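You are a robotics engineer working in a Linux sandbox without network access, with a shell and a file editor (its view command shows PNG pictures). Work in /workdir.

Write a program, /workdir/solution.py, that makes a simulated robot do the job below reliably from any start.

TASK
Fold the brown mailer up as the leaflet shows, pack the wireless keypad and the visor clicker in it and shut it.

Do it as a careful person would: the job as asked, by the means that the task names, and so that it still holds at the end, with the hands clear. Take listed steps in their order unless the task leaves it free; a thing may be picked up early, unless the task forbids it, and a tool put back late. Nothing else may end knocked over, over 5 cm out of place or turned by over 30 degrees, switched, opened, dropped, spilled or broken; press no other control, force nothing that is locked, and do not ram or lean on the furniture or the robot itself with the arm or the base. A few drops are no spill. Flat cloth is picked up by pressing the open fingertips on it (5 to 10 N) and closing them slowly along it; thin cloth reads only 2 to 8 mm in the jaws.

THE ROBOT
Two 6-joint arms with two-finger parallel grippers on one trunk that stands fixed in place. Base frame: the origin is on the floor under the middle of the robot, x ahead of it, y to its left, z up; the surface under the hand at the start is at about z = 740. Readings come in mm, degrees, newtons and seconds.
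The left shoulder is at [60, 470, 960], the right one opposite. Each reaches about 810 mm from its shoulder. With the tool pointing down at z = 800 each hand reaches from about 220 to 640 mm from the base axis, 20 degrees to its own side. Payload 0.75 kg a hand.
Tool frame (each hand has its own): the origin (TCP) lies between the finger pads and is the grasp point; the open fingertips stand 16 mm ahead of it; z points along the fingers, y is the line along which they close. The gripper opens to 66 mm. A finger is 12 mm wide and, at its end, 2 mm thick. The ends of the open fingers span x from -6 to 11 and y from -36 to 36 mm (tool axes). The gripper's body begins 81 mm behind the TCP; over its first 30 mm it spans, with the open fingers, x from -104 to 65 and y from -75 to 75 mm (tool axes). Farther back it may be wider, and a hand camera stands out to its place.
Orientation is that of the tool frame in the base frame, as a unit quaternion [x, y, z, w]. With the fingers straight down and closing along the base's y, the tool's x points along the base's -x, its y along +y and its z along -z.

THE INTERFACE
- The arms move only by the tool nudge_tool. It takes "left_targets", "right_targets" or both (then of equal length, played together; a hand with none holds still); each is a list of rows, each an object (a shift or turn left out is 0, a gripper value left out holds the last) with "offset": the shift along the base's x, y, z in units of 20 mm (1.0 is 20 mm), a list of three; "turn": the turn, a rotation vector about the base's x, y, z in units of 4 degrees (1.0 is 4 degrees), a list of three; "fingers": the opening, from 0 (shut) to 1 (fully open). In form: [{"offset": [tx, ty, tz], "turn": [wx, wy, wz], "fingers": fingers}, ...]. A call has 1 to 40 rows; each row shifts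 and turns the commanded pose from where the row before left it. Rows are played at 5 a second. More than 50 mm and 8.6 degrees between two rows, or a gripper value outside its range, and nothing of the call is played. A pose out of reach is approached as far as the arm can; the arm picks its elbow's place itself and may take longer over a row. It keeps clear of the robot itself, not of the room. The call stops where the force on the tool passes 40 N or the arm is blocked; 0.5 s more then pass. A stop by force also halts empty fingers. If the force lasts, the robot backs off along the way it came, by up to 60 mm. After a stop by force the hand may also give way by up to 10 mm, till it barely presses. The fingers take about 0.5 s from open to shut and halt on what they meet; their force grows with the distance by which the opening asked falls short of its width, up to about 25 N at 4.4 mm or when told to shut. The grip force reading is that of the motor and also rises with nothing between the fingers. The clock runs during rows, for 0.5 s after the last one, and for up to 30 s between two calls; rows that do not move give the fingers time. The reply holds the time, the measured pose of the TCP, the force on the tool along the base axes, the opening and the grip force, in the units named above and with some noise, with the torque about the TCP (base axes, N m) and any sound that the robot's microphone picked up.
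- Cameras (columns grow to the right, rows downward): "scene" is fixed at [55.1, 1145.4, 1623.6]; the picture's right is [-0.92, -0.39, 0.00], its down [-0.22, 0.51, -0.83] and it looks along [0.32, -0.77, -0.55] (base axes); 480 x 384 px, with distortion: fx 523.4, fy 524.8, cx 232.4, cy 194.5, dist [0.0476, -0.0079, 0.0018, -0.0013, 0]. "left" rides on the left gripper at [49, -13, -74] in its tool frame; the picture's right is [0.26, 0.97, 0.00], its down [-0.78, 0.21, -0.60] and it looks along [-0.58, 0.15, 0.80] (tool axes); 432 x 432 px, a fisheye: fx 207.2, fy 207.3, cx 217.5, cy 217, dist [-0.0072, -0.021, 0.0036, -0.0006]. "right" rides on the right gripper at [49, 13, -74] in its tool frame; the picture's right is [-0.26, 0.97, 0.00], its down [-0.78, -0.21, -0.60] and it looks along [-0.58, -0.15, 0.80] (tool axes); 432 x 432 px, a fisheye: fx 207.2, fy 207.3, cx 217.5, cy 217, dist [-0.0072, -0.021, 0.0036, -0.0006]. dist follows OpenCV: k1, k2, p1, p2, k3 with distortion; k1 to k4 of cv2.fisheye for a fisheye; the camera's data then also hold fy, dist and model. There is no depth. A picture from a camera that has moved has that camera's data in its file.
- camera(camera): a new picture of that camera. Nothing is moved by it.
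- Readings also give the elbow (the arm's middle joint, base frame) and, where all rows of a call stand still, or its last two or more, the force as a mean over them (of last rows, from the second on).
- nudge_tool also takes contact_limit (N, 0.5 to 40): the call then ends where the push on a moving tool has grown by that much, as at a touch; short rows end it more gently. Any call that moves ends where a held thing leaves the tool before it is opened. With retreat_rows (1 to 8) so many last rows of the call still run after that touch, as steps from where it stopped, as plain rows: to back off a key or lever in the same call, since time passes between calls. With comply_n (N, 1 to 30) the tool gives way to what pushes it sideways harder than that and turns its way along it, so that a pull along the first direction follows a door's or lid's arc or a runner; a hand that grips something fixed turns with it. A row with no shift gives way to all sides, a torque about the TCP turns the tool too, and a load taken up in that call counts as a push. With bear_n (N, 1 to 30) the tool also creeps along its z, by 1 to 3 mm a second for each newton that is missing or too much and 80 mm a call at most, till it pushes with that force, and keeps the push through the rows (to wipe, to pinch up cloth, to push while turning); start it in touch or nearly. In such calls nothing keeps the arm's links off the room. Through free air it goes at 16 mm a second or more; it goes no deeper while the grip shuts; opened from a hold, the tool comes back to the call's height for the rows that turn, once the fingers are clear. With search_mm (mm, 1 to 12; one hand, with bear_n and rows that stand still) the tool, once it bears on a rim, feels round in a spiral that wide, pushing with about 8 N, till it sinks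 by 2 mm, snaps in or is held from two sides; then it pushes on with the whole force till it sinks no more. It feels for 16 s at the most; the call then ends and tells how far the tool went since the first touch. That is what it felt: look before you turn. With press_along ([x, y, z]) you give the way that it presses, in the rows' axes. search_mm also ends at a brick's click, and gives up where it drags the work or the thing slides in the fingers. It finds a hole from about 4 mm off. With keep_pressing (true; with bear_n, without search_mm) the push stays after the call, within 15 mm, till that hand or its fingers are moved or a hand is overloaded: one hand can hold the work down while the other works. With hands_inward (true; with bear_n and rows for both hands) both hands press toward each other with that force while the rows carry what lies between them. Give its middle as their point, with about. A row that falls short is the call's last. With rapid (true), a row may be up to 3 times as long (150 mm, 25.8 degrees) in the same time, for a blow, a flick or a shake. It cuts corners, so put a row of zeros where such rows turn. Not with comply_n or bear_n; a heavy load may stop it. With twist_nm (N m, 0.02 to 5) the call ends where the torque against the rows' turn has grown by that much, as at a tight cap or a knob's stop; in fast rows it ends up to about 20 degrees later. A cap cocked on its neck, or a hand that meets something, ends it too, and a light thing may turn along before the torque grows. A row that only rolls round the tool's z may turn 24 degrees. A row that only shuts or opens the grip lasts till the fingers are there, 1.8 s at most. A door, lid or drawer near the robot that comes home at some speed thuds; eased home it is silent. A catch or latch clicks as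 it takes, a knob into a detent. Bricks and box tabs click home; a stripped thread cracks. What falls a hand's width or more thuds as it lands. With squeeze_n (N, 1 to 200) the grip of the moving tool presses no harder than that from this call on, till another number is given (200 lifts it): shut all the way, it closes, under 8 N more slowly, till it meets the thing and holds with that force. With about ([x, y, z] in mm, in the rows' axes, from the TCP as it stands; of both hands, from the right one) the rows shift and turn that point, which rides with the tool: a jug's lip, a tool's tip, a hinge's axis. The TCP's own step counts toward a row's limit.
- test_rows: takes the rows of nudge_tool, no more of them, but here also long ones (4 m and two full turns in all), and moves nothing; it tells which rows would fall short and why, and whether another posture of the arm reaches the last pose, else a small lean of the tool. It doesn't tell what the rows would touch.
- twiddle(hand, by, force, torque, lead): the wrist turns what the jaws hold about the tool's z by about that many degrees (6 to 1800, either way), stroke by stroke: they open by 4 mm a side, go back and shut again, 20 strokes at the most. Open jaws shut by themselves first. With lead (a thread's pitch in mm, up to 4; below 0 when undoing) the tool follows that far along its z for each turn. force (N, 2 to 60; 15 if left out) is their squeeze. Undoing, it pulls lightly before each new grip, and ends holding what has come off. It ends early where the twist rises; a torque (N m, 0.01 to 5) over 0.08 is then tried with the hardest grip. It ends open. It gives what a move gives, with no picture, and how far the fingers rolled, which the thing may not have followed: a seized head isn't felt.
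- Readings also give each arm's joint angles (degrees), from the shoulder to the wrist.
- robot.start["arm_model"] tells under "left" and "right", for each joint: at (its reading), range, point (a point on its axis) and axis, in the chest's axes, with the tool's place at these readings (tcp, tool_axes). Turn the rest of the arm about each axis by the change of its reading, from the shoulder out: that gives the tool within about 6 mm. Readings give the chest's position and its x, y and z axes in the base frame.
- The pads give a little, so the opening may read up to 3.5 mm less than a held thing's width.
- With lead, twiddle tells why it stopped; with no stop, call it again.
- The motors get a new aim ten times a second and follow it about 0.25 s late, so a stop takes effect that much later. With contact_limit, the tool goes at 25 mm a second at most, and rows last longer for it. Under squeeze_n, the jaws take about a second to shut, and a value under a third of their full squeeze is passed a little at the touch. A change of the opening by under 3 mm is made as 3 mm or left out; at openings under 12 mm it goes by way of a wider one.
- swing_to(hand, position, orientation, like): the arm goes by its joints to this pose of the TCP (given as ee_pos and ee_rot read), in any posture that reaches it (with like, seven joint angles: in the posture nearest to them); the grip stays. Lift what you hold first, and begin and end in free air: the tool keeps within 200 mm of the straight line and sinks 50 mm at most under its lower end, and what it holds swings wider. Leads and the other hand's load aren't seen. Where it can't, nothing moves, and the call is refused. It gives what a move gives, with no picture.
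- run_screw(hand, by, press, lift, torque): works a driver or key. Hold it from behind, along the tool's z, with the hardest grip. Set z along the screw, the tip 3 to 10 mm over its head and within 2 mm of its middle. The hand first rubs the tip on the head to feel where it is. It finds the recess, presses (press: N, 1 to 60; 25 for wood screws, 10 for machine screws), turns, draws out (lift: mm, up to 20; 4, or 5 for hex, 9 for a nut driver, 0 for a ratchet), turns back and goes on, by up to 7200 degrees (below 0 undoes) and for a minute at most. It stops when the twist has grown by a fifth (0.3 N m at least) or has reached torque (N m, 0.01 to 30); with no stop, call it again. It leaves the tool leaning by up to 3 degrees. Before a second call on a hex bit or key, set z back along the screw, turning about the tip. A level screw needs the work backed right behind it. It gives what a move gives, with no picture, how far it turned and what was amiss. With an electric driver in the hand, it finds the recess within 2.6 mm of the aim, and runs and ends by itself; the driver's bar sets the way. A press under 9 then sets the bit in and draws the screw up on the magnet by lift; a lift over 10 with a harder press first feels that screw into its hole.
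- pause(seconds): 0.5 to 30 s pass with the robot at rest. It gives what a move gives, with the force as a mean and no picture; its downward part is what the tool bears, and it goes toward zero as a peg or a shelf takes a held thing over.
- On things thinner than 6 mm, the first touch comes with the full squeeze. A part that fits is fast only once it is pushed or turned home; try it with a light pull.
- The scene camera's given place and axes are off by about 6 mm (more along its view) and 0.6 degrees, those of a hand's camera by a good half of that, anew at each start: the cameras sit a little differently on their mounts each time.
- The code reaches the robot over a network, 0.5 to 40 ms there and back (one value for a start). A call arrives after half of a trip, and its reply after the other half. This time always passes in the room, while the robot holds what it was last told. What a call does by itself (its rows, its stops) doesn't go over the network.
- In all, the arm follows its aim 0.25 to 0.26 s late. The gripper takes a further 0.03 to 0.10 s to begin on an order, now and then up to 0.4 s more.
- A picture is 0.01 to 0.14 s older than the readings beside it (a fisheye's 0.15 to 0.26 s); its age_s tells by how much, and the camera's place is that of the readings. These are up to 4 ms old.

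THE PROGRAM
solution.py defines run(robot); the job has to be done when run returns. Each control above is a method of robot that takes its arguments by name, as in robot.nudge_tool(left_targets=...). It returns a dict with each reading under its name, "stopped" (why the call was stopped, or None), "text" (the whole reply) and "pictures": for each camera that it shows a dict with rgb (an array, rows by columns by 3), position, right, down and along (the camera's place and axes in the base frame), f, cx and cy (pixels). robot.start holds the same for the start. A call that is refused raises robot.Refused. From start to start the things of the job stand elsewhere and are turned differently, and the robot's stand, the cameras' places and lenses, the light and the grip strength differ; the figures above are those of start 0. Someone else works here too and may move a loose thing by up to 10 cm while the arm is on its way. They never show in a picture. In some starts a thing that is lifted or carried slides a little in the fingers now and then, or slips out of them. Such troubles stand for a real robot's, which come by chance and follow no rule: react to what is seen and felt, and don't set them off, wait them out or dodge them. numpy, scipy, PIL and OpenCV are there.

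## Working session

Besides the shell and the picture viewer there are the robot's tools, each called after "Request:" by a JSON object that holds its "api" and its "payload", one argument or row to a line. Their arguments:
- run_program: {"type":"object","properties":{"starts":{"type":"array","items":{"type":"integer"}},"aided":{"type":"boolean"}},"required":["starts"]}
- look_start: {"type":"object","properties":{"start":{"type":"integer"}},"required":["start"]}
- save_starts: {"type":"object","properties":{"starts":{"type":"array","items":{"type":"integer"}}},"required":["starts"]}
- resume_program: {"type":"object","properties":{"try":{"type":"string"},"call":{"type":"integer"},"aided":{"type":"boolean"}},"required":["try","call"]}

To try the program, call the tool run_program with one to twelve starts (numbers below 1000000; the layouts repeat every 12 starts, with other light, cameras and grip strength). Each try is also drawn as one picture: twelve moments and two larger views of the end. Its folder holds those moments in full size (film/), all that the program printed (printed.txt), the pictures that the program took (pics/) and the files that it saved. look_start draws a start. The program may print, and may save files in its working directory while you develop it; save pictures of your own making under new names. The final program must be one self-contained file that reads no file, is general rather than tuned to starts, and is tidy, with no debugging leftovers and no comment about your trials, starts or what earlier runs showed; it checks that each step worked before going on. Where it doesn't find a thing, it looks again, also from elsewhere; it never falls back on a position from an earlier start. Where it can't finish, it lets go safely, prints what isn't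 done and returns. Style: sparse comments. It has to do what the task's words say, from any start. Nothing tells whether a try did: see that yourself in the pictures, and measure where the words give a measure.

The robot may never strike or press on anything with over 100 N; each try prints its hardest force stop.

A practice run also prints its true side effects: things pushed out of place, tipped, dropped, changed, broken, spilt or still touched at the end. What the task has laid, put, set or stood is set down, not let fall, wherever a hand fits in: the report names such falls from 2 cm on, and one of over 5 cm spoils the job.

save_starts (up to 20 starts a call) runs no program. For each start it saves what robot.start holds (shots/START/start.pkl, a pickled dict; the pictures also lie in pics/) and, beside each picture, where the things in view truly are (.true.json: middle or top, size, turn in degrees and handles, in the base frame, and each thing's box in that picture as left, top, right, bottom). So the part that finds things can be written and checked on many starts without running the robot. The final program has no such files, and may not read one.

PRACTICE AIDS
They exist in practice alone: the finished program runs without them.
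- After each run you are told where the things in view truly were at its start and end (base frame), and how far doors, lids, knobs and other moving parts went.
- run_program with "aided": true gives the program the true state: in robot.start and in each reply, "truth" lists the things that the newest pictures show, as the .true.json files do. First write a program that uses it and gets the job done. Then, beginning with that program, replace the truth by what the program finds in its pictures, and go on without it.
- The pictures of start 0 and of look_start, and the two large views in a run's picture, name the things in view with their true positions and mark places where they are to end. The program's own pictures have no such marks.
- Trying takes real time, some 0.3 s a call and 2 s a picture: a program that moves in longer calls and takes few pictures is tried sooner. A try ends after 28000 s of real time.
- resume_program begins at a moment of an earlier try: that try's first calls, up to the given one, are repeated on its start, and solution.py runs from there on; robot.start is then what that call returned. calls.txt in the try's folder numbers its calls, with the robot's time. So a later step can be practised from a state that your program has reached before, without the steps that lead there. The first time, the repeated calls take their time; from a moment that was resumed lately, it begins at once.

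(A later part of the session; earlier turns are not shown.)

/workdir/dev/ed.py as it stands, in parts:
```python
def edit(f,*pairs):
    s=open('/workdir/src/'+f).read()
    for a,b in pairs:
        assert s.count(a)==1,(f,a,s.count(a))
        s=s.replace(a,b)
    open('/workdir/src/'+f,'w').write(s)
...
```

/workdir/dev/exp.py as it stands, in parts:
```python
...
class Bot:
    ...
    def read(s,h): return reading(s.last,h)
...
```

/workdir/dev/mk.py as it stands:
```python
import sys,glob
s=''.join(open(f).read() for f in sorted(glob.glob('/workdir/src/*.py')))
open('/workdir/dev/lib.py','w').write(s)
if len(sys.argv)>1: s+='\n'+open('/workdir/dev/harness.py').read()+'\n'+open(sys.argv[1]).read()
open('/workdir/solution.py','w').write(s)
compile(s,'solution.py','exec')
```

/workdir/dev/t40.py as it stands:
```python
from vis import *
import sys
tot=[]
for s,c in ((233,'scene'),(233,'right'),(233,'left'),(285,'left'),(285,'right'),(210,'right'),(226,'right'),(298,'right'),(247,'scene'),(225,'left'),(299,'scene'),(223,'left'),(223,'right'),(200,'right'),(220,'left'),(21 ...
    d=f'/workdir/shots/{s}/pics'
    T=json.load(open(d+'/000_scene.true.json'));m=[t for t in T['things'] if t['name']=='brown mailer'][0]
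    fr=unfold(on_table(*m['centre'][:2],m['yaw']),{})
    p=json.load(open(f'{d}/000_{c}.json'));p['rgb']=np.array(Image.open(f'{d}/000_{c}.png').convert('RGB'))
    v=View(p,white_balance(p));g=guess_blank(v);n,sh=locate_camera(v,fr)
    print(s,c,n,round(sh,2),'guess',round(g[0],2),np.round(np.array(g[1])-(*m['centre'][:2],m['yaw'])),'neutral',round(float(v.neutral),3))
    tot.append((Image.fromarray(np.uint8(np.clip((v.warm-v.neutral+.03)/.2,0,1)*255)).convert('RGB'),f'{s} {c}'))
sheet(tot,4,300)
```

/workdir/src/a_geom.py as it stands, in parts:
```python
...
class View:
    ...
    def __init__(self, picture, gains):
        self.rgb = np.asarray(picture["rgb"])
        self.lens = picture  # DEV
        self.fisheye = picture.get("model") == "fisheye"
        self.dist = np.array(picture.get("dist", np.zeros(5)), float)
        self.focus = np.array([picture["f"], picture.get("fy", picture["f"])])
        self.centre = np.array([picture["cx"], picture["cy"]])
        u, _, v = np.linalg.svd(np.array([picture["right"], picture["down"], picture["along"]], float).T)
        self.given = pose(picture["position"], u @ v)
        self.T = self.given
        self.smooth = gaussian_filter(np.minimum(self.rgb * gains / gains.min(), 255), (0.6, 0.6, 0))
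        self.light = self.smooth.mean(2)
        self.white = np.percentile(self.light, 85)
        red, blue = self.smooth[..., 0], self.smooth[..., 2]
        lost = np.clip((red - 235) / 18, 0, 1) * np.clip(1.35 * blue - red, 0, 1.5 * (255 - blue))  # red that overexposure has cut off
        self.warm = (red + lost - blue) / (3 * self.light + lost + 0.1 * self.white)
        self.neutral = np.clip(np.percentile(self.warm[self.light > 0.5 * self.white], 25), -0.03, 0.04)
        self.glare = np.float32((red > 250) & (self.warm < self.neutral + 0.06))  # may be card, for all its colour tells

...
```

```bash
cd /workdir; python3 - <<'E'
exec(open('/workdir/dev/ed.py').read())
edit('a_geom.py',('''        red, blue = self.smooth[..., 0], self.smooth[..., 2]
''','''        red, green, blue = np.moveaxis(self.smooth, 2, 0)
'''),('''np.clip((red - 235) / 18, 0, 1) * np.clip(1.35 * blue - red, 0, 1.5 * (255 - blue))  # red that overexposure has cut off''','''np.clip((np.minimum(red, green) - 246) / 6, 0, 1) * np.clip(1.4 * blue - red, 0, 1.5 * (255 - blue))  # to overexposure'''))
E
python3 dev/mk.py; timeout 500 python3 dev/t40.py | grep -v scene; cat src/j_look.py
```

```text
233 right 228 0.84 guess 0.35 [11. -9.  1.] neutral 0.0
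233 left 159 0.89 guess 0.64 [11. -9.  1.] neutral -0.0
285 left 131 0.84 guess 0.3 [  3. -26.  -1.] neutral -0.0
285 right 165 0.8 guess 0.58 [-29.   6.   4.] neutral -0.001
210 right 253 0.93 guess 0.56 [ -3. -24.   1.] neutral 0.0
226 right 197 0.74 guess 0.37 [-2. 15.  5.] neutral -0.0
298 right 218 0.8 guess 0.6 [-2. 23.  5.] neutral 0.001
225 left 115 0.82 guess 0.34 [ -5. -18.  -1.] neutral 0.001
223 left 162 0.93 guess 0.45 [-11.  -5.  -1.] neutral 0.002
223 right 132 0.75 guess 0.36 [13. -5. -1.] neutral 0.001
200 right 173 0.86 guess 0.44 [-22.  -6.   1.] neutral 0.001
220 left 171 0.87 guess 0.6 [-1. 16. -2.] neutral 0.002


# ---------------------------------------------------------- keeping track

SURVEY = np.array([(55, 8, 74, 0, 92, 55), (42, 0, 85, 0, 58, 25), (30, -3, 90, 0, 80, 30), (5, -3, 90, 0, 80, 5)], float)
BLOCKS = {name: Solid((0, -w / 2, w / 2, -l / 2, l / 2), (h, -w / 2, w / 2, -l / 2, l / 2), step=8.0)
          for name, ((w, l, h), _) in ITEMS.items()}


# The shapes in which a wing, a side wall and the lid come to rest.
SHAPES = {"right wing": [{"right wing": 0}, {"right wing": 88}],
          "right outer": [side_angles(row) for row in ((3, 2, 8), (48, 4, 15), (50, 36, 14), (52, 52, 62), (90, 88, 92))],
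          "tuck": [{"lid": lid, "tuck": tuck} for lid, tuck in ((9, 66), (52, 70), (90, 89))]}


def outward(hand, point, tilt, swivel=0.0, roll=0.0):
    """The tool, leaning away from its shoulder."""
    return lean(tilt, heading(point - shoulder(hand)) + swivel * SIDE[hand], roll * SIDE[hand])


def differ(A, B, mm=12.0, degrees=8.0):
    miss = inv(A) @ B
    return norm(miss[:2, 3]) > mm or abs(heading(miss[:, 0])) > degrees


def showing_blank(views, place):
    """Those views whose cameras can be located against the flat blank."""
    frames, good = unfold(on_table(*place), {}), []
    for view in views:
        believed = view.T
        count, share = locate_camera(view, frames)
        view.T = believed
        good += [view] * bool(count > 90 and share > 0.6)
    return good


class Watcher(Folder):
    """Finding the things and following the mailer's shape."""

    table, scene, locked = None, None, ()

    def look_round(self, shift):
        H, views = self.hands, []
        for q in SURVEY - (shift, 0, 0, 0, 0, shift):
            H.run({h: H.arc(h, q) for h in HANDS}, 2)
            views += [H.look(h) for h in HANDS]
        return views

    def calibrate_on(self, views, place):
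        place, residual = calibrate(self.hands, showing_blank(views, place), place)
        for view in views:
            view.T = self.hands.camera_pose(view, self.hands[view.camera].error)
        self.M = on_table(*place)
        self.table, leaflet = find_table(views, self.M)
        self.obstacles["leaflet"] = ROUND_LEAFLET, leaflet
        return place, residual

    def survey(self):
        """Finds the blank, the table, the leaflet and the items, and calibrates the arms on the blank."""
        H = self.hands
        for h in HANDS:
            H.swing(h, np.r_[min(H[h].angles[0], 50), SURVEY[-1, 1:5], min(H[h].angles[5], 50)])
        for shift in (0, 8, 25):
            views = self.look_round(shift)
            guesses = sorted(map(guess_blank, views[:6]), reverse=True)
            place = next((place for _, place in guesses if len(showing_blank(views, place)) >= 3), None)
            if place is None:
                continue
            place, _ = self.calibrate_on(views, place)
            for h in HANDS:
                room = self.room(h)
                for q in viewpoints(H[h], self.M, 9, lambda q: room(arm_parts(H[h], q)) > 24):
                    self.travel(h, q, 22)
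                    H.send({h: [H[h].told]}, 1)
                    views.append(H.look(h))
                self.travel(h, PARK, 22)
            place, residual = self.calibrate_on(views, place)
            print('calibrated', place, round(residual, 2), len(views))  # DEV
            if residual < 0.55 and len(showing_blank(views[8:], place)) >= 11:
                for name in ITEMS:
                    self.note(name, find_item(name, views))
                return
        raise Trouble("the flat mailer is not to be seen")

    def note(self, name, place):
        self.obstacles.pop(name, None)
        if place is not None:
            self.obstacles[name] = BLOCKS[name], on_table(*place)
            self.last_seen[name] = on_table(*place)[:3, 3]

    def look_at(self, point):
        """A picture of a point of the table from well above it, or None."""
        for hand in sorted(HANDS, key=lambda h: norm(point - shoulder(h))):
            clearance = self.clearance(hand)
            for far, tilt, swivel in stances((185, 230, 290), (15, 30, 45, 0, 58), (0, 25, -25)):
                q = self.hands[hand].solve(pose(point, outward(hand, point, tilt, swivel)) @ pose((0, 0, -far)), 4)
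                if q is not None and clearance(q) > 24:
                    self.park(OTHER[hand])
                    self.look_from(hand, q)
                    return self.hands.look(hand)
        return None

    def whereabouts(self, name):
        """Where an item lies; if it is lost, it is sought ever farther from where it was last seen."""
        if name not in self.obstacles:
            last = self.last_seen.get(name, self.M[:3, 3])
            points = patch(*last[:2], 840, 140).reshape(-1, 3)
            points = points[(depth_in(self.table, points[:, :2]) > -50) & (norm(points[:, :2], axis=1) < 850)]
            for point in sorted(points, key=lambda point: norm(point - last))[:32]:
                view = self.look_at(point)
                self.note(name, view and find_item(name, [view], point, 130))
                if name in self.obstacles:
                    break
            else:
                raise Trouble(f"the {name} is not to be seen")
        return self.obstacles[name][1]

    def views(self, closely=False):
        """Pictures from where the hands are and from the scene camera; closely, first from above the front."""
        H, views = self.hands, []
        if closely:
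            self.look_from(self.worker, self.lookout(self.worker, 1))
            views.append(H.look(self.worker))
            self.park(self.worker)
        views += [H.look(h) for h in HANDS]
        if self.scene is not None:
            views.append(H.look("scene"))
            views[-1].T = self.scene
        things = list(self.obstacles.values()) + [(BLOCKS[name], self.M @ place) for name, place in self.contents.items()]
        for view in views:
            weigh(view, self.table, things, self.M[:3, 3])
        return views

    def state(self, shape=()):
        angles = {**self.angles, **self.mirrored(dict(shape))}
        return np.array([*self.M[:2, 3], heading(self.M[:, 0])] + [angles.get(name, 0.0) for name in CREASES])

    def see_blank(self):
        """Finds the flat blank anew, and the scene camera's place by it."""
        self.scene, flat = None, np.zeros(len(CREASES))
        views, spread = self.views(), np.r_[10, 10, 5, flat + 0.1]
        fits = [fit_mailer(views, [self.state()], spread)]
        if fits[0][1] < 0.6:
            guesses = [guess_blank(view, heading(self.M[:, 0]) + np.arange(-80, 81, 5))[1] for view in views]
            fits += [fit_mailer(views, [np.r_[guess, flat]], spread) for guess in guesses]
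        x, share = max(fits, key=lambda fit: fit[1])
        if share < 0.4:
            raise Trouble("the flat mailer is not to be seen")
        self.M = on_table(*x[:3])
        scene = self.hands.look("scene")
        count, share = locate_camera(scene, self.frames(), 12)
        self.scene = scene.T if count > 120 and share > 0.55 else None
        print('blank', self.M[:2, 3], round(heading(self.M[:, 0]), 1), 'scene', count, round(share, 2))  # DEV

    def see(self, *free, closely=False, unsure=False, parked=True):
        """Measures the mailer's place and its creases; the free ones may be far from where they are expected."""
        self.park(*[h for h in HANDS if parked and not self.hands[h].push.any()])
        priors = [self.state()] + [self.state(shape) for name in free if unsure for shape in SHAPES.get(name, ())]
        doubt = 35.0 if unsure and len(priors) == 1 else 18.0
        fixed = [name for name in CREASES if name.split()[0] in self.locked and "wing" not in name] + ["back", "front"] * bool(self.locked)
        creases = np.array([0.3 if name in fixed else doubt if self.named(name) in free else 3.0 for name in CREASES])
        views = self.views(closely)
        x, share = fit_mailer(views, priors, np.r_[5, 5, 2.5, creases])
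        for spread in (np.r_[18, 18, 8, creases], np.r_[5, 5, 2.5, creases + (creases + 6) * (creases > 1)], np.r_[45, 45, 16, creases]):
            if share < 0.55:
                x, share = max((x, share), fit_mailer(views, priors, spread), key=lambda fit: fit[1])
        self.share = share  # DEV
        if share < 0.3:
            raise Trouble("the mailer is not to be seen")
        most = {"left wing": 92, "right wing": 92, "tuck": 72 if x[3 + CREASES.index("lid")] < 14 else 180}
        self.M = on_table(*x[:3])
        self.angles.update({name: min(angle, most.get(name, 180)) for name, angle in zip(CREASES, x[3:]) if name not in fixed})

    def astray(self, target, mm=12.0, degrees=3.5):
        return differ(target, self.M, mm, degrees)
```

```bash
cd /workdir; python3 dev/mk.py; timeout 200 python3 dev/dry.py 80 120,122 | tail -12; python3 dev/mk.py dev/x.py; grep -n "to overexposure" solution.py; cat dev/x.py; cp -r src /tmp/src_083
```

```text
  packed clicker -29.999999999999996 8.0
  packed clicker -30.0 -25.0
-- 9 pack the clicker ok=True t=851 calls=363 pics=89 cpu=1.0
  packed keypad 6.000000000000007 20.0
  packed keypad 6.000000000000007 27.0
-- 10 pack the keypad ok=True t=909 calls=392 pics=98 cpu=0.6
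-- 11 fold the left wing ok=True t=964 calls=410 pics=103 cpu=1.1
  tuck grip 0.0
-- 12 fold the tuck ok=True t=1026 calls=434 pics=107 cpu=1.0
-- 13 fold the right wing ok=True t=1061 calls=446 pics=110 cpu=0.6
  choose left (-35, 63, -24, -45) 3.9
-- 14 shut the lid ok=True t=1159 calls=502 pics=117 cpu=8.0
176:        lost = np.clip((np.minimum(red, green) - 246) / 6, 0, 1) * np.clip(1.4 * blue - red, 0, 1.5 * (255 - blue))  # to overexposure
def run(robot):
    R,H,W=begin(robot)
    play(W)
```

Request:
{"api": "run_program", "payload": {
  "starts": [233,285,210,226,247,225,299,218,223,132,143,266],
  "aided": true
}}

```text
start 233: the program ran to its end; ended at 1822 s after 1087 calls; force stops 0; side effects: none; picture: runs/088_start233/film.png
truly, at the start (base frame, mm): brown mailer middle [357.0, 73.0, 741.0], turned -106.0 degrees; wireless keypad middle [471.0, -181.0, 749.0], turned -104.0 degrees; brown mailer inside top [360.0, 72.0, 743.0], turned -106.0 degrees; visor clicker middle [456.0, 426.0, 748.0], turned -152.0 degrees; brown mailer right outer wall middle [324.0, -41.0, 741.0], turned to -0.0 degrees (shut 90.0, open 0.0); brown mailer right wall top middle [315.0, -74.0, 741.0], turned to 0.0 degrees (shut 90.0, open 0.0); brown mailer right back ear middle [409.0, -56.0, 741.0], turned to 0.0 degrees (shut 90.0, open 0.0); brown mailer right inner wall middle [306.0, -106.0, 741.0], turned to 0.0 degrees (shut 90.0, open 0.0); brown mailer right front ear middle [244.0, -9.0, 741.0], turned to -0.0 degrees (shut 90.0, open 0.0); brown mailer back wall middle [440.0, 50.0, 741.0], turned to -0.0 degrees (shut 90.0, open 0.0); brown mailer right lid wing middle [496.0, -69.0, 741.0], turned to 0.0 degrees (shut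 90.0, open 0.0); brown mailer front wall middle [273.0, 97.0, 741.0], turned to 0.0 degrees (shut 90.0, open 0.0); brown mailer left inner wall middle [407.0, 252.0, 741.0], turned to 0.0 degrees (shut 90.0, open 0.0); brown mailer lid middle [523.0, 26.0, 741.0], turned to -0.0 degrees (shut 90.0, open 0.0); brown mailer left wall top middle [398.0, 220.0, 741.0], turned to 0.0 degrees (shut 90.0, open 0.0); brown mailer left outer wall middle [389.0, 188.0, 741.0], turned to -0.0 degrees (shut 90.0, open 0.0)
truly, at the end (base frame, mm): brown mailer left wall top middle [338.0, 79.0, 802.0], turned to 92.8 degrees (shut 90.0, open 0.0); brown mailer right wall top middle [337.0, -91.0, 802.0], turned to 93.1 degrees (shut 90.0, open 0.0); brown mailer left outer wall middle [338.0, 82.0, 772.0], turned to 89.6 degrees (shut 90.0, open 0.0); brown mailer left lid wing middle [338.0, 71.0, 778.0], turned to 89.0 degrees (shut 90.0, open 0.0); brown mailer left inner wall middle [338.0, 75.0, 772.0], turned to 86.5 degrees (shut 90.0, open 0.0); brown mailer right outer wall middle [337.0, -95.0, 772.0], turned to 89.6 degrees (shut 90.0, open 0.0); brown mailer right lid wing middle [338.0, -84.0, 778.0], turned to 89.0 degrees (shut 90.0, open 0.0); brown mailer right inner wall middle [337.0, -88.0, 772.0], turned to 86.2 degrees (shut 90.0, open 0.0); brown mailer lid middle [338.0, -6.0, 800.0], turned to 91.2 degrees (shut 90.0, open 0.0); brown mailer front wall middle [281.0, -6.0, 772.0], turned to 89.2 degrees (shut 90.0, open 0.0); mailer leaflet middle [654.0, 465.0, 873.0], turned -90.0 degrees
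truly, parts that move: brown mailer right outer wall turns from 90 (shut) to 0 (open) degrees: -0 at the start, -0.4 to 90.4 on the way, 89.6 at the end; brown mailer right wall top turns from 90 (shut) to 0 (open) degrees: 0 at the start, 0 to 98.6 on the way, 93.1 at the end; brown mailer right back ear turns from 90 (shut) to 0 (open) degrees: 0 at the start, -0.1 to 140.1 on the way, 89.5 at the end; brown mailer right inner wall turns from 90 (shut) to 0 (open) degrees: 0 at the start, 0 to 110.9 on the way, 86.2 at the end; brown mailer right front ear turns from 90 (shut) to 0 (open) degrees: -0 at the start, -74.7 to 148.6 on the way, 89.5 at the end; brown mailer back wall turns from 90 (shut) to 0 (open) degrees: -0 at the start, -0 to 133.7 on the way, 91.2 at the end; brown mailer right lid wing turns from 90 (shut) to 0 (open) degrees: 0 at the start, -6.5 to 145.5 on the way, 89 at the end; brown mailer front wall turns from 90 (shut) to 0 (open) degrees: 0 at the start, 0 to 159.9 on the way, 89.2 at the end
done, t 1822 cpu 121 stops 0 retries 0

start 285: the program ran to its end; ended at 1871 s after 1141 calls; force stops 0; side effects: none; picture: runs/088_start285/film.png
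truly, at the start (base frame, mm): brown mailer middle [309.0, 34.0, 741.0], turned -94.0 degrees; wireless keypad middle [499.0, -308.0, 749.0], turned -143.0 degrees; brown mailer inside top [313.0, 33.0, 743.0], turned -94.0 degrees; visor clicker middle [303.0, 350.0, 748.0], turned 119.0 degrees; brown mailer left inner wall middle [324.0, 219.0, 741.0], turned to 0.0 degrees (shut 90.0, open 0.0); brown mailer right wall top middle [298.0, -119.0, 741.0], turned to 0.0 degrees (shut 90.0, open 0.0); brown mailer right inner wall middle [295.0, -152.0, 741.0], turned to 0.0 degrees (shut 90.0, open 0.0); brown mailer right outer wall middle [300.0, -85.0, 741.0], turned to -0.0 degrees (shut 90.0, open 0.0); brown mailer right back ear middle [386.0, -83.0, 741.0], turned to 0.0 degrees (shut 90.0, open 0.0); brown mailer left wall top middle [321.0, 186.0, 741.0], turned to 0.0 degrees (shut 90.0, open 0.0); brown mailer left back ear middle [403.0, 137.0, 741.0], turned to 0.0 degrees (shut 90.0, open 0.0); mailer leaflet middle [654.0, 365.0, 873.0], turned -90.0 degrees; brown mailer left outer wall middle [319.0, 152.0, 741.0], turned to -0.0 degrees (shut 90.0, open 0.0); brown mailer left lid wing middle [490.0, 119.0, 741.0], turned to 0.0 degrees (shut 90.0, open 0.0); brown mailer right front ear middle [216.0, -69.0, 741.0], turned to -0.0 degrees (shut 90.0, open 0.0); brown mailer right lid wing middle [474.0, -79.0, 741.0], turned to 0.0 degrees (shut 90.0, open 0.0)
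truly, at the end (base frame, mm): brown mailer left wall top middle [343.0, 80.0, 802.0], turned to 93.3 degrees (shut 90.0, open 0.0); brown mailer right wall top middle [334.0, -90.0, 802.0], turned to 92.2 degrees (shut 90.0, open 0.0); brown mailer left outer wall middle [343.0, 84.0, 772.0], turned to 89.6 degrees (shut 90.0, open 0.0); brown mailer right outer wall middle [334.0, -93.0, 772.0], turned to 89.6 degrees (shut 90.0, open 0.0); brown mailer left lid wing middle [343.0, 73.0, 778.0], turned to 89.0 degrees (shut 90.0, open 0.0); brown mailer right lid wing middle [335.0, -82.0, 778.0], turned to 89.0 degrees (shut 90.0, open 0.0); brown mailer left inner wall middle [342.0, 77.0, 772.0], turned to 86.0 degrees (shut 90.0, open 0.0); brown mailer right inner wall middle [335.0, -86.0, 772.0], turned to 87.1 degrees (shut 90.0, open 0.0); brown mailer lid middle [339.0, -5.0, 800.0], turned to 91.3 degrees (shut 90.0, open 0.0); brown mailer front wall middle [282.0, -2.0, 772.0], turned to 89.3 degrees (shut 90.0, open 0.0); brown mailer back wall middle [394.0, -7.0, 772.0], turned to 91.1 degrees (shut 90.0, open 0.0); mailer leaflet middle [654.0, 365.0, 873.0], turned -90.0 degrees
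truly, parts that move: brown mailer left inner wall turns from 90 (shut) to 0 (open) degrees: 0 at the start, -0.1 to 110.3 on the way, 86 at the end; brown mailer right wall top turns from 90 (shut) to 0 (open) degrees: 0 at the start, -0.3 to 94.8 on the way, 92.2 at the end; brown mailer right inner wall turns from 90 (shut) to 0 (open) degrees: 0 at the start, 0 to 108.8 on the way, 87.1 at the end; brown mailer right outer wall turns from 90 (shut) to 0 (open) degrees: -0 at the start, -0.1 to 90.4 on the way, 89.6 at the end; brown mailer right back ear turns from 90 (shut) to 0 (open) degrees: 0 at the start, 0 to 141.7 on the way, 89.5 at the end; brown mailer left wall top turns from 90 (shut) to 0 (open) degrees: 0 at the start, 0 to 99.5 on the way, 93.3 at the end; brown mailer left back ear turns from 90 (shut) to 0 (open) degrees: 0 at the start, -0.1 to 136.6 on the way, 89.5 at the end; brown mailer left outer wall turns from 90 (shut) to 0 (open) degrees: -0 at the start, -0.1 to 90.4 on the way, 89.6 at the end
done, t 1871 cpu 101 stops 1 retries 0

start 210: the program ran to its end; ended at 2043 s after 1278 calls; force stops 0; side effects: wj mailer back is still touched; wj mailer lid is still touched; picture: runs/088_start210/film.png
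truly, at the start (base frame, mm): brown mailer middle [331.0, 96.0, 741.0], turned -111.0 degrees; wireless keypad middle [470.0, -185.0, 749.0], turned 13.0 degrees; brown mailer inside top [334.0, 94.0, 743.0], turned -111.0 degrees; visor clicker middle [436.0, 369.0, 748.0], turned 82.0 degrees; brown mailer right back ear middle [371.0, -38.0, 741.0], turned to 0.0 degrees (shut 90.0, open 0.0); brown mailer right outer wall middle [288.0, -15.0, 741.0], turned to -0.0 degrees (shut 90.0, open 0.0); brown mailer right wall top middle [275.0, -47.0, 741.0], turned to 0.0 degrees (shut 90.0, open 0.0); brown mailer left inner wall middle [398.0, 269.0, 741.0], turned to 0.0 degrees (shut 90.0, open 0.0); brown mailer right inner wall middle [263.0, -78.0, 741.0], turned to 0.0 degrees (shut 90.0, open 0.0); brown mailer back wall middle [412.0, 64.0, 741.0], turned to -0.0 degrees (shut 90.0, open 0.0); brown mailer left wall top middle [386.0, 238.0, 741.0], turned to 0.0 degrees (shut 90.0, open 0.0); brown mailer right lid wing middle [456.0, -60.0, 741.0], turned to 0.0 degrees (shut 90.0, open 0.0); brown mailer left outer wall middle [374.0, 207.0, 741.0], turned to -0.0 degrees (shut 90.0, open 0.0); brown mailer right front ear middle [211.0, 24.0, 741.0], turned to -0.0 degrees (shut 90.0, open 0.0); brown mailer left back ear middle [450.0, 167.0, 741.0], turned to 0.0 degrees (shut 90.0, open 0.0); brown mailer lid middle [492.0, 33.0, 741.0], turned to -0.0 degrees (shut 90.0, open 0.0)
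truly, at the end (base frame, mm): brown mailer middle [325.0, -57.0, 741.0], turned -93.0 degrees; brown mailer lid middle [327.0, -57.0, 808.0], turned to 84.6 degrees (shut 90.0, open 0.0); brown mailer back wall middle [382.0, -59.0, 772.0], turned to 89.2 degrees (shut 90.0, open 0.0); brown mailer tuck flap middle [272.0, -54.0, 787.0], turned to 94.1 degrees (shut 90.0, open 0.0); brown mailer front wall middle [268.0, -54.0, 772.0], turned to 89.7 degrees (shut 90.0, open 0.0); brown mailer right back ear middle [353.0, -143.0, 771.0], turned to 89.5 degrees (shut 90.0, open 0.0); brown mailer right lid wing middle [321.0, -134.0, 786.0], turned to 88.8 degrees (shut 90.0, open 0.0); brown mailer right wall top middle [321.0, -142.0, 802.0], turned to 92.4 degrees (shut 90.0, open 0.0); brown mailer right outer wall middle [321.0, -145.0, 772.0], turned to 89.5 degrees (shut 90.0, open 0.0); brown mailer left lid wing middle [328.0, 21.0, 786.0], turned to 88.8 degrees (shut 90.0, open 0.0); brown mailer left wall top middle [329.0, 28.0, 802.0], turned to 92.7 degrees (shut 90.0, open 0.0); brown mailer left inner wall middle [328.0, 24.0, 772.0], turned to 86.7 degrees (shut 90.0, open 0.0); brown mailer left outer wall middle [329.0, 32.0, 772.0], turned to 89.6 degrees (shut 90.0, open 0.0)
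truly, parts that move: brown mailer right back ear turns from 90 (shut) to 0 (open) degrees: 0 at the start, 0 to 139 on the way, 89.5 at the end; brown mailer right outer wall turns from 90 (shut) to 0 (open) degrees: -0 at the start, -0.6 to 90.4 on the way, 89.5 at the end; brown mailer right wall top turns from 90 (shut) to 0 (open) degrees: 0 at the start, 0 to 94.7 on the way, 92.4 at the end; brown mailer left inner wall turns from 90 (shut) to 0 (open) degrees: 0 at the start, -0.8 to 112 on the way, 86.7 at the end; brown mailer right inner wall turns from 90 (shut) to 0 (open) degrees: 0 at the start, 0 to 111.1 on the way, 86.9 at the end; brown mailer back wall turns from 90 (shut) to 0 (open) degrees: -0 at the start, -0 to 133.3 on the way, 89.2 at the end; brown mailer left wall top turns from 90 (shut) to 0 (open) degrees: 0 at the start, -0.8 to 99.4 on the way, 92.7 at the end; brown mailer right lid wing turns from 90 (shut) to 0 (open) degrees: 0 at the start, -7.7 to 147.9 on the way, 88.8 at the end
FAILED step 14 shut the lid at call 1278 t 2043

start 226: the program ran to its end; ended at 1858 s after 1136 calls; force stops 0; side effects: none; picture: runs/088_start226/film.png
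truly, at the start (base frame, mm): brown mailer middle [442.0, -7.0, 741.0], turned -145.0 degrees; wireless keypad middle [355.0, -295.0, 749.0], turned -79.0 degrees; brown mailer inside top [444.0, -11.0, 743.0], turned -145.0 degrees; visor clicker middle [677.0, 215.0, 748.0], turned -93.0 degrees; brown mailer right inner wall middle [290.0, -115.0, 741.0], turned to 0.0 degrees (shut 90.0, open 0.0); brown mailer right wall top middle [317.0, -96.0, 741.0], turned to 0.0 degrees (shut 90.0, open 0.0); brown mailer right back ear middle [402.0, -141.0, 741.0], turned to 0.0 degrees (shut 90.0, open 0.0); brown mailer right outer wall middle [345.0, -77.0, 741.0], turned to -0.0 degrees (shut 90.0, open 0.0); brown mailer right lid wing middle [461.0, -206.0, 741.0], turned to 0.0 degrees (shut 90.0, open 0.0); brown mailer right front ear middle [303.0, -1.0, 741.0], turned to -0.0 degrees (shut 90.0, open 0.0); brown mailer back wall middle [492.0, -78.0, 741.0], turned to -0.0 degrees (shut 90.0, open 0.0); brown mailer lid middle [542.0, -148.0, 741.0], turned to -0.0 degrees (shut 90.0, open 0.0); brown mailer front wall middle [392.0, 63.0, 741.0], turned to 0.0 degrees (shut 90.0, open 0.0); brown mailer tuck flap middle [589.0, -214.0, 741.0], turned to -0.0 degrees (shut 90.0, open 0.0)
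truly, at the end (base frame, mm): brown mailer right wall top middle [398.0, -122.0, 802.0], turned to 93.0 degrees (shut 90.0, open 0.0); brown mailer left wall top middle [392.0, 48.0, 802.0], turned to 93.1 degrees (shut 90.0, open 0.0); brown mailer right outer wall middle [398.0, -125.0, 772.0], turned to 89.6 degrees (shut 90.0, open 0.0); brown mailer right lid wing middle [398.0, -114.0, 778.0], turned to 89.0 degrees (shut 90.0, open 0.0); brown mailer right inner wall middle [398.0, -118.0, 772.0], turned to 86.4 degrees (shut 90.0, open 0.0); brown mailer left outer wall middle [392.0, 52.0, 772.0], turned to 89.6 degrees (shut 90.0, open 0.0); brown mailer left lid wing middle [393.0, 40.0, 778.0], turned to 89.0 degrees (shut 90.0, open 0.0); brown mailer left inner wall middle [392.0, 44.0, 772.0], turned to 86.3 degrees (shut 90.0, open 0.0); brown mailer lid middle [395.0, -37.0, 800.0], turned to 91.3 degrees (shut 90.0, open 0.0); brown mailer front wall middle [338.0, -39.0, 772.0], turned to 89.2 degrees (shut 90.0, open 0.0); brown mailer back wall middle [451.0, -35.0, 772.0], turned to 91.2 degrees (shut 90.0, open 0.0)
truly, parts that move: brown mailer right inner wall turns from 90 (shut) to 0 (open) degrees: 0 at the start, 0 to 110.8 on the way, 86.4 at the end; brown mailer right wall top turns from 90 (shut) to 0 (open) degrees: 0 at the start, 0 to 98.9 on the way, 93 at the end; brown mailer right back ear turns from 90 (shut) to 0 (open) degrees: 0 at the start, 0 to 144.1 on the way, 89.5 at the end; brown mailer right outer wall turns from 90 (shut) to 0 (open) degrees: -0 at the start, -0.1 to 90.4 on the way, 89.6 at the end; brown mailer right lid wing turns from 90 (shut) to 0 (open) degrees: 0 at the start, -5 to 144 on the way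, 89 at the end; brown mailer right front ear turns from 90 (shut) to 0 (open) degrees: -0 at the start, -73.9 to 146.5 on the way, 89.5 at the end; brown mailer back wall turns from 90 (shut) to 0 (open) degrees: -0 at the start, -0 to 133 on the way, 91.2 at the end; brown mailer lid turns from 90 (shut) to 0 (open) degrees: -0 at the start, -4 to 91.3 on the way, 91.3 at the end
done, t 1858 cpu 106 stops 2 retries 0

start 247: the program ran to its end; ended at 2570 s after 1445 calls; force stops 0; side effects: none; picture: runs/088_start247/film.png
truly, at the start (base frame, mm): brown mailer middle [315.0, 5.0, 741.0], turned -84.0 degrees; wireless keypad middle [530.0, -281.0, 749.0], turned -144.0 degrees; brown mailer inside top [319.0, 5.0, 743.0], turned -84.0 degrees; visor clicker middle [429.0, 254.0, 748.0], turned 108.0 degrees; brown mailer left outer wall middle [303.0, 123.0, 741.0], turned to -0.0 degrees (shut 90.0, open 0.0); brown mailer left wall top middle [300.0, 157.0, 741.0], turned to 0.0 degrees (shut 90.0, open 0.0); brown mailer left back ear middle [389.0, 122.0, 741.0], turned to 0.0 degrees (shut 90.0, open 0.0); brown mailer left inner wall middle [296.0, 190.0, 741.0], turned to 0.0 degrees (shut 90.0, open 0.0); brown mailer left front ear middle [219.0, 105.0, 741.0], turned to -0.0 degrees (shut 90.0, open 0.0); brown mailer back wall middle [401.0, 13.0, 741.0], turned to -0.0 degrees (shut 90.0, open 0.0); brown mailer left lid wing middle [477.0, 121.0, 741.0], turned to 0.0 degrees (shut 90.0, open 0.0); brown mailer front wall middle [228.0, -4.0, 741.0], turned to 0.0 degrees (shut 90.0, open 0.0); brown mailer lid middle [486.0, 22.0, 741.0], turned to -0.0 degrees (shut 90.0, open 0.0); brown mailer right back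 ear middle [411.0, -96.0, 741.0], turned to 0.0 degrees (shut 90.0, open 0.0); brown mailer right outer wall middle [327.0, -114.0, 741.0], turned to -0.0 degrees (shut 90.0, open 0.0); brown mailer tuck flap middle [568.0, 30.0, 741.0], turned to -0.0 degrees (shut 90.0, open 0.0)
truly, at the end (base frame, mm): brown mailer middle [338.0, -4.0, 741.0], turned -89.0 degrees; wireless keypad middle [363.0, -12.0, 752.0], turned 0.0 degrees; brown mailer inside top [342.0, -4.0, 743.0], turned -89.0 degrees; visor clicker middle [313.0, 25.0, 751.0], turned 180.0 degrees; brown mailer right lid wing middle [397.0, -103.0, 858.0], turned to -0.6 degrees (shut 90.0, open 0.0); brown mailer right wall top middle [338.0, -89.0, 802.0], turned to 93.0 degrees (shut 90.0, open 0.0); brown mailer right outer wall middle [339.0, -93.0, 772.0], turned to 89.6 degrees (shut 90.0, open 0.0); brown mailer right inner wall middle [338.0, -85.0, 772.0], turned to 86.3 degrees (shut 90.0, open 0.0); brown mailer tuck flap middle [397.0, -3.0, 939.0], turned to 0.0 degrees (shut 90.0, open 0.0); brown mailer lid middle [396.0, -3.0, 857.0], turned to -0.5 degrees (shut 90.0, open 0.0); brown mailer front wall middle [281.0, -5.0, 772.0], turned to 89.3 degrees (shut 90.0, open 0.0); brown mailer back wall middle [395.0, -4.0, 772.0], turned to 89.5 degrees (shut 90.0, open 0.0); brown mailer left wall top middle [337.0, 81.0, 802.0], turned to 93.2 degrees (shut 90.0, open 0.0); brown mailer left lid wing middle [395.0, 96.0, 858.0], turned to 0.0 degrees (shut 90.0, open 0.0); brown mailer left inner wall middle [337.0, 77.0, 772.0], turned to 86.1 degrees (shut 90.0, open 0.0); brown mailer left outer wall middle [337.0, 85.0, 772.0], turned to 89.6 degrees (shut 90.0, open 0.0)
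truly, parts that move: brown mailer left outer wall turns from 90 (shut) to 0 (open) degrees: -0 at the start, -0.1 to 90.4 on the way, 89.6 at the end; brown mailer left wall top turns from 90 (shut) to 0 (open) degrees: 0 at the start, -0.7 to 99.4 on the way, 93.2 at the end; brown mailer left back ear turns from 90 (shut) to 0 (open) degrees: 0 at the start, -0.1 to 137.5 on the way, 89.5 at the end; brown mailer left inner wall turns from 90 (shut) to 0 (open) degrees: 0 at the start, -0.6 to 109.7 on the way, 86.1 at the end; brown mailer left front ear turns from 90 (shut) to 0 (open) degrees: -0 at the start, -73 to 144.1 on the way, 89.5 at the end; brown mailer back wall turns from 90 (shut) to 0 (open) degrees: -0 at the start, -0 to 132.6 on the way, 89.5 at the end; brown mailer left lid wing turns from 90 (shut) to 0 (open) degrees: 0 at the start, 0 to 0 on the way, 0 at the end; brown mailer front wall turns from 90 (shut) to 0 (open) degrees: 0 at the start, 0 to 159.4 on the way, 89.3 at the end
FAILED step 10 pack the keypad at call 1445 t 2568

start 225: the program ran to its end; ended at 1740 s after 1040 calls; force stops 1, the hardest at 40 N; side effects: none; picture: runs/088_start225/film.png
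truly, at the start (base frame, mm): brown mailer middle [309.0, 34.0, 741.0], turned -94.0 degrees; wireless keypad middle [499.0, -308.0, 749.0], turned -143.0 degrees; brown mailer inside top [313.0, 33.0, 743.0], turned -94.0 degrees; visor clicker middle [303.0, 350.0, 748.0], turned 119.0 degrees; brown mailer left back ear middle [403.0, 137.0, 741.0], turned to 0.0 degrees (shut 90.0, open 0.0); brown mailer left inner wall middle [324.0, 219.0, 741.0], turned to 0.0 degrees (shut 90.0, open 0.0); brown mailer left lid wing middle [490.0, 120.0, 741.0], turned to 0.0 degrees (shut 90.0, open 0.0); brown mailer left wall top middle [321.0, 186.0, 741.0], turned to 0.0 degrees (shut 90.0, open 0.0); brown mailer left outer wall middle [319.0, 152.0, 741.0], turned to -0.0 degrees (shut 90.0, open 0.0); brown mailer right inner wall middle [295.0, -152.0, 741.0], turned to 0.0 degrees (shut 90.0, open 0.0); brown mailer right wall top middle [298.0, -119.0, 741.0], turned to 0.0 degrees (shut 90.0, open 0.0); brown mailer right outer wall middle [300.0, -85.0, 741.0], turned to -0.0 degrees (shut 90.0, open 0.0); brown mailer right back ear middle [386.0, -82.0, 741.0], turned to 0.0 degrees (shut 90.0, open 0.0); brown mailer back wall middle [396.0, 27.0, 741.0], turned to -0.0 degrees (shut 90.0, open 0.0); mailer leaflet middle [654.0, 365.0, 873.0], turned -90.0 degrees; brown mailer lid middle [481.0, 20.0, 741.0], turned to -0.0 degrees (shut 90.0, open 0.0)
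truly, at the end (base frame, mm): brown mailer left wall top middle [338.0, 80.0, 802.0], turned to 93.0 degrees (shut 90.0, open 0.0); brown mailer right wall top middle [337.0, -90.0, 802.0], turned to 93.1 degrees (shut 90.0, open 0.0); brown mailer left outer wall middle [338.0, 84.0, 772.0], turned to 89.6 degrees (shut 90.0, open 0.0); brown mailer right outer wall middle [337.0, -94.0, 772.0], turned to 89.6 degrees (shut 90.0, open 0.0); brown mailer left lid wing middle [339.0, 72.0, 778.0], turned to 89.0 degrees (shut 90.0, open 0.0); brown mailer right lid wing middle [338.0, -82.0, 778.0], turned to 89.0 degrees (shut 90.0, open 0.0); brown mailer left inner wall middle [338.0, 76.0, 772.0], turned to 86.3 degrees (shut 90.0, open 0.0); brown mailer right inner wall middle [337.0, -86.0, 772.0], turned to 86.2 degrees (shut 90.0, open 0.0); brown mailer lid middle [338.0, -5.0, 800.0], turned to 91.4 degrees (shut 90.0, open 0.0); brown mailer front wall middle [281.0, -5.0, 772.0], turned to 89.3 degrees (shut 90.0, open 0.0); mailer leaflet middle [654.0, 365.0, 873.0], turned -90.0 degrees
truly, parts that move: brown mailer left back ear turns from 90 (shut) to 0 (open) degrees: 0 at the start, 0 to 141.4 on the way, 89.5 at the end; brown mailer left inner wall turns from 90 (shut) to 0 (open) degrees: 0 at the start, -0.1 to 109.1 on the way, 86.3 at the end; brown mailer left lid wing turns from 90 (shut) to 0 (open) degrees: 0 at the start, 0 to 149.5 on the way, 89 at the end; brown mailer left wall top turns from 90 (shut) to 0 (open) degrees: 0 at the start, 0 to 99.5 on the way, 93 at the end; brown mailer left outer wall turns from 90 (shut) to 0 (open) degrees: -0 at the start, -0.1 to 90.4 on the way, 89.6 at the end; brown mailer right inner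 wall turns from 90 (shut) to 0 (open) degrees: 0 at the start, 0 to 109.8 on the way, 86.2 at the end; brown mailer right wall top turns from 90 (shut) to 0 (open) degrees: 0 at the start, 0 to 99.3 on the way, 93.1 at the end; brown mailer right outer wall turns from 90 (shut) to 0 (open) degrees: -0 at the start, -0.1 to 90.4 on the way, 89.6 at the end
done, t 1740 cpu 103 stops 3 retries 1

start 299: the program ran to its end; ended at 1780 s after 1036 calls; force stops 0; side effects: none; picture: runs/088_start299/film.png
truly, at the start (base frame, mm): brown mailer middle [240.0, 119.0, 741.0], turned -88.0 degrees; wireless keypad middle [450.0, -162.0, 749.0], turned 43.0 degrees; brown mailer inside top [244.0, 120.0, 743.0], turned -88.0 degrees; visor clicker middle [347.0, 335.0, 748.0], turned 41.0 degrees; brown mailer right back ear middle [330.0, 13.0, 741.0], turned to 0.0 degrees (shut 90.0, open 0.0); brown mailer right inner wall middle [247.0, -67.0, 742.0], turned to 0.0 degrees (shut 90.0, open 0.0); brown mailer right lid wing middle [417.0, 27.0, 742.0], turned to 0.0 degrees (shut 90.0, open 0.0); brown mailer right wall top middle [246.0, -33.0, 742.0], turned to -0.0 degrees (shut 90.0, open 0.0); mailer leaflet middle [554.0, 415.0, 873.0], turned -90.0 degrees; brown mailer right outer wall middle [245.0, 0.0, 742.0], turned to 0.0 degrees (shut 90.0, open 0.0); brown mailer back wall middle [327.0, 123.0, 741.0], turned to 0.0 degrees (shut 90.0, open 0.0); brown mailer lid middle [412.0, 126.0, 742.0], turned to 0.0 degrees (shut 90.0, open 0.0); brown mailer right front ear middle [159.0, 6.0, 742.0], turned to 0.0 degrees (shut 90.0, open 0.0); brown mailer tuck flap middle [494.0, 129.0, 742.0], turned to -0.0 degrees (shut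 90.0, open 0.0); brown mailer left lid wing middle [409.0, 225.0, 742.0], turned to 0.0 degrees (shut 90.0, open 0.0); brown mailer left back ear middle [321.0, 232.0, 742.0], turned to 0.0 degrees (shut 90.0, open 0.0)
truly, at the end (base frame, mm): brown mailer left wall top middle [319.0, 51.0, 802.0], turned to 92.8 degrees (shut 90.0, open 0.0); brown mailer right wall top middle [322.0, -119.0, 802.0], turned to 93.3 degrees (shut 90.0, open 0.0); brown mailer left outer wall middle [319.0, 54.0, 772.0], turned to 89.6 degrees (shut 90.0, open 0.0); brown mailer left lid wing middle [320.0, 43.0, 778.0], turned to 89.0 degrees (shut 90.0, open 0.0); brown mailer right outer wall middle [322.0, -123.0, 772.0], turned to 89.6 degrees (shut 90.0, open 0.0); brown mailer left inner wall middle [319.0, 47.0, 772.0], turned to 86.5 degrees (shut 90.0, open 0.0); brown mailer right lid wing middle [323.0, -111.0, 778.0], turned to 89.6 degrees (shut 90.0, open 0.0); brown mailer right inner wall middle [322.0, -116.0, 772.0], turned to 86.0 degrees (shut 90.0, open 0.0); brown mailer lid middle [321.0, -34.0, 800.0], turned to 91.3 degrees (shut 90.0, open 0.0); brown mailer front wall middle [264.0, -35.0, 772.0], turned to 89.2 degrees (shut 90.0, open 0.0); mailer leaflet middle [554.0, 415.0, 873.0], turned -90.0 degrees
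truly, parts that move: brown mailer right back ear turns from 90 (shut) to 0 (open) degrees: 0 at the start, -0.2 to 142.9 on the way, 89.5 at the end; brown mailer right inner wall turns from 90 (shut) to 0 (open) degrees: 0 at the start, 0 to 109.9 on the way, 86 at the end; brown mailer right lid wing turns from 90 (shut) to 0 (open) degrees: 0 at the start, -2.7 to 151.2 on the way, 89.6 at the end; brown mailer right wall top turns from 90 (shut) to 0 (open) degrees: -0 at the start, -0 to 99.1 on the way, 93.3 at the end; brown mailer right outer wall turns from 90 (shut) to 0 (open) degrees: 0 at the start, -0.1 to 90.4 on the way, 89.6 at the end; brown mailer back wall turns from 90 (shut) to 0 (open) degrees: 0 at the start, 0 to 130.6 on the way, 91.2 at the end; brown mailer lid turns from 90 (shut) to 0 (open) degrees: 0 at the start, -3.7 to 91.3 on the way, 91.3 at the end; brown mailer right front ear turns from 90 (shut) to 0 (open) degrees: 0 at the start, -73.5 to 148.8 on the way, 89.5 at the end
done, t 1780 cpu 112 stops 3 retries 0

start 218: the program ran to its end; ended at 2247 s after 1339 calls; force stops 0; side effects: wj clicker on the floor; wj clicker was dropped, not set down; picture: runs/088_start218/film.png
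truly, at the start (base frame, mm): brown mailer middle [429.0, -14.0, 741.0], turned -140.0 degrees; wireless keypad middle [366.0, -286.0, 749.0], turned -157.0 degrees; brown mailer inside top [431.0, -17.0, 743.0], turned -140.0 degrees; visor clicker middle [714.0, 194.0, 748.0], turned -56.0 degrees; brown mailer right wall top middle [311.0, -112.0, 741.0], turned to 0.0 degrees (shut 90.0, open 0.0); brown mailer right inner wall middle [286.0, -133.0, 741.0], turned to 0.0 degrees (shut 90.0, open 0.0); brown mailer right outer wall middle [337.0, -90.0, 741.0], turned to -0.0 degrees (shut 90.0, open 0.0); brown mailer right back ear middle [399.0, -150.0, 741.0], turned to 0.0 degrees (shut 90.0, open 0.0); brown mailer right front ear middle [289.0, -19.0, 741.0], turned to -0.0 degrees (shut 90.0, open 0.0); brown mailer right lid wing middle [463.0, -211.0, 741.0], turned to 0.0 degrees (shut 90.0, open 0.0); brown mailer back wall middle [485.0, -81.0, 741.0], turned to -0.0 degrees (shut 90.0, open 0.0); brown mailer front wall middle [373.0, 53.0, 741.0], turned to 0.0 degrees (shut 90.0, open 0.0); brown mailer lid middle [539.0, -146.0, 741.0], turned to -0.0 degrees (shut 90.0, open 0.0); brown mailer left back ear middle [568.0, -9.0, 741.0], turned to 0.0 degrees (shut 90.0, open 0.0); brown mailer tuck flap middle [592.0, -209.0, 741.0], turned to -0.0 degrees (shut 90.0, open 0.0); brown mailer left outer wall middle [520.0, 62.0, 741.0], turned to -0.0 degrees (shut 90.0, open 0.0)
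truly, at the end (base frame, mm): brown mailer middle [399.0, -35.0, 741.0], turned -91.0 degrees; wireless keypad middle [346.0, -312.0, 749.0], turned 60.0 degrees; brown mailer inside top [403.0, -35.0, 743.0], turned -91.0 degrees; visor clicker middle [1123.0, 1001.0, 8.0], turned -144.0 degrees; brown mailer left lid wing middle [457.0, 64.0, 858.0], turned to 0.0 degrees (shut 90.0, open 0.0); brown mailer left wall top middle [400.0, 51.0, 802.0], turned to 93.7 degrees (shut 90.0, open 0.0); brown mailer left outer wall middle [400.0, 54.0, 772.0], turned to 89.6 degrees (shut 90.0, open 0.0); brown mailer tuck flap middle [456.0, -36.0, 939.0], turned to -0.0 degrees (shut 90.0, open 0.0); brown mailer lid middle [455.0, -36.0, 857.0], turned to -0.1 degrees (shut 90.0, open 0.0); brown mailer front wall middle [342.0, -34.0, 772.0], turned to 89.5 degrees (shut 90.0, open 0.0); brown mailer back wall middle [455.0, -35.0, 772.0], turned to 89.9 degrees (shut 90.0, open 0.0); brown mailer right wall top middle [397.0, -120.0, 802.0], turned to 93.8 degrees (shut 90.0, open 0.0); brown mailer right lid wing middle [454.0, -135.0, 858.0], turned to -0.7 degrees (shut 90.0, open 0.0); brown mailer right inner wall middle [397.0, -116.0, 772.0], turned to 85.5 degrees (shut 90.0, open 0.0)
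truly, parts that move: brown mailer right wall top turns from 90 (shut) to 0 (open) degrees: 0 at the start, 0 to 95.5 on the way, 93.8 at the end; brown mailer right inner wall turns from 90 (shut) to 0 (open) degrees: 0 at the start, 0 to 110.6 on the way, 85.5 at the end; brown mailer right outer wall turns from 90 (shut) to 0 (open) degrees: -0 at the start, -0.1 to 90.4 on the way, 89.6 at the end; brown mailer right back ear turns from 90 (shut) to 0 (open) degrees: 0 at the start, 0 to 143.3 on the way, 89.5 at the end; brown mailer right front ear turns from 90 (shut) to 0 (open) degrees: -0 at the start, -74.9 to 147.6 on the way, 89.5 at the end; brown mailer right lid wing turns from 90 (shut) to 0 (open) degrees: 0 at the start, -8.7 to 0.1 on the way, -0.7 at the end; brown mailer back wall turns from 90 (shut) to 0 (open) degrees: -0 at the start, -0 to 132.7 on the way, 89.9 at the end; brown mailer front wall turns from 90 (shut) to 0 (open) degrees: 0 at the start, 0 to 160 on the way, 89.5 at the end
FAILED step 9 pack the clicker at call 1339 t 2247

start 223: the program ran to its end; ended at 1273 s after 826 calls; force stops 0; side effects: wj mailer is still touched; picture: runs/088_start223/film.png
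truly, at the start (base frame, mm): brown mailer middle [315.0, 5.0, 741.0], turned -84.0 degrees; wireless keypad middle [530.0, -281.0, 749.0], turned -144.0 degrees; brown mailer inside top [319.0, 5.0, 743.0], turned -84.0 degrees; visor clicker middle [429.0, 254.0, 748.0], turned 108.0 degrees; brown mailer left back ear middle [389.0, 122.0, 741.0], turned to 0.0 degrees (shut 90.0, open 0.0); brown mailer left lid wing middle [477.0, 121.0, 741.0], turned to 0.0 degrees (shut 90.0, open 0.0); brown mailer left outer wall middle [303.0, 123.0, 741.0], turned to -0.0 degrees (shut 90.0, open 0.0); brown mailer left wall top middle [300.0, 157.0, 741.0], turned to 0.0 degrees (shut 90.0, open 0.0); brown mailer left inner wall middle [296.0, 190.0, 741.0], turned to 0.0 degrees (shut 90.0, open 0.0); brown mailer right inner wall middle [333.0, -181.0, 741.0], turned to 0.0 degrees (shut 90.0, open 0.0); brown mailer back wall middle [401.0, 13.0, 741.0], turned to -0.0 degrees (shut 90.0, open 0.0); brown mailer right wall top middle [330.0, -148.0, 741.0], turned to 0.0 degrees (shut 90.0, open 0.0); brown mailer right outer wall middle [327.0, -114.0, 741.0], turned to -0.0 degrees (shut 90.0, open 0.0); brown mailer right back ear middle [411.0, -96.0, 741.0], turned to 0.0 degrees (shut 90.0, open 0.0); brown mailer lid middle [486.0, 22.0, 741.0], turned to -0.0 degrees (shut 90.0, open 0.0); brown mailer left front ear middle [219.0, 105.0, 741.0], turned to -0.0 degrees (shut 90.0, open 0.0)
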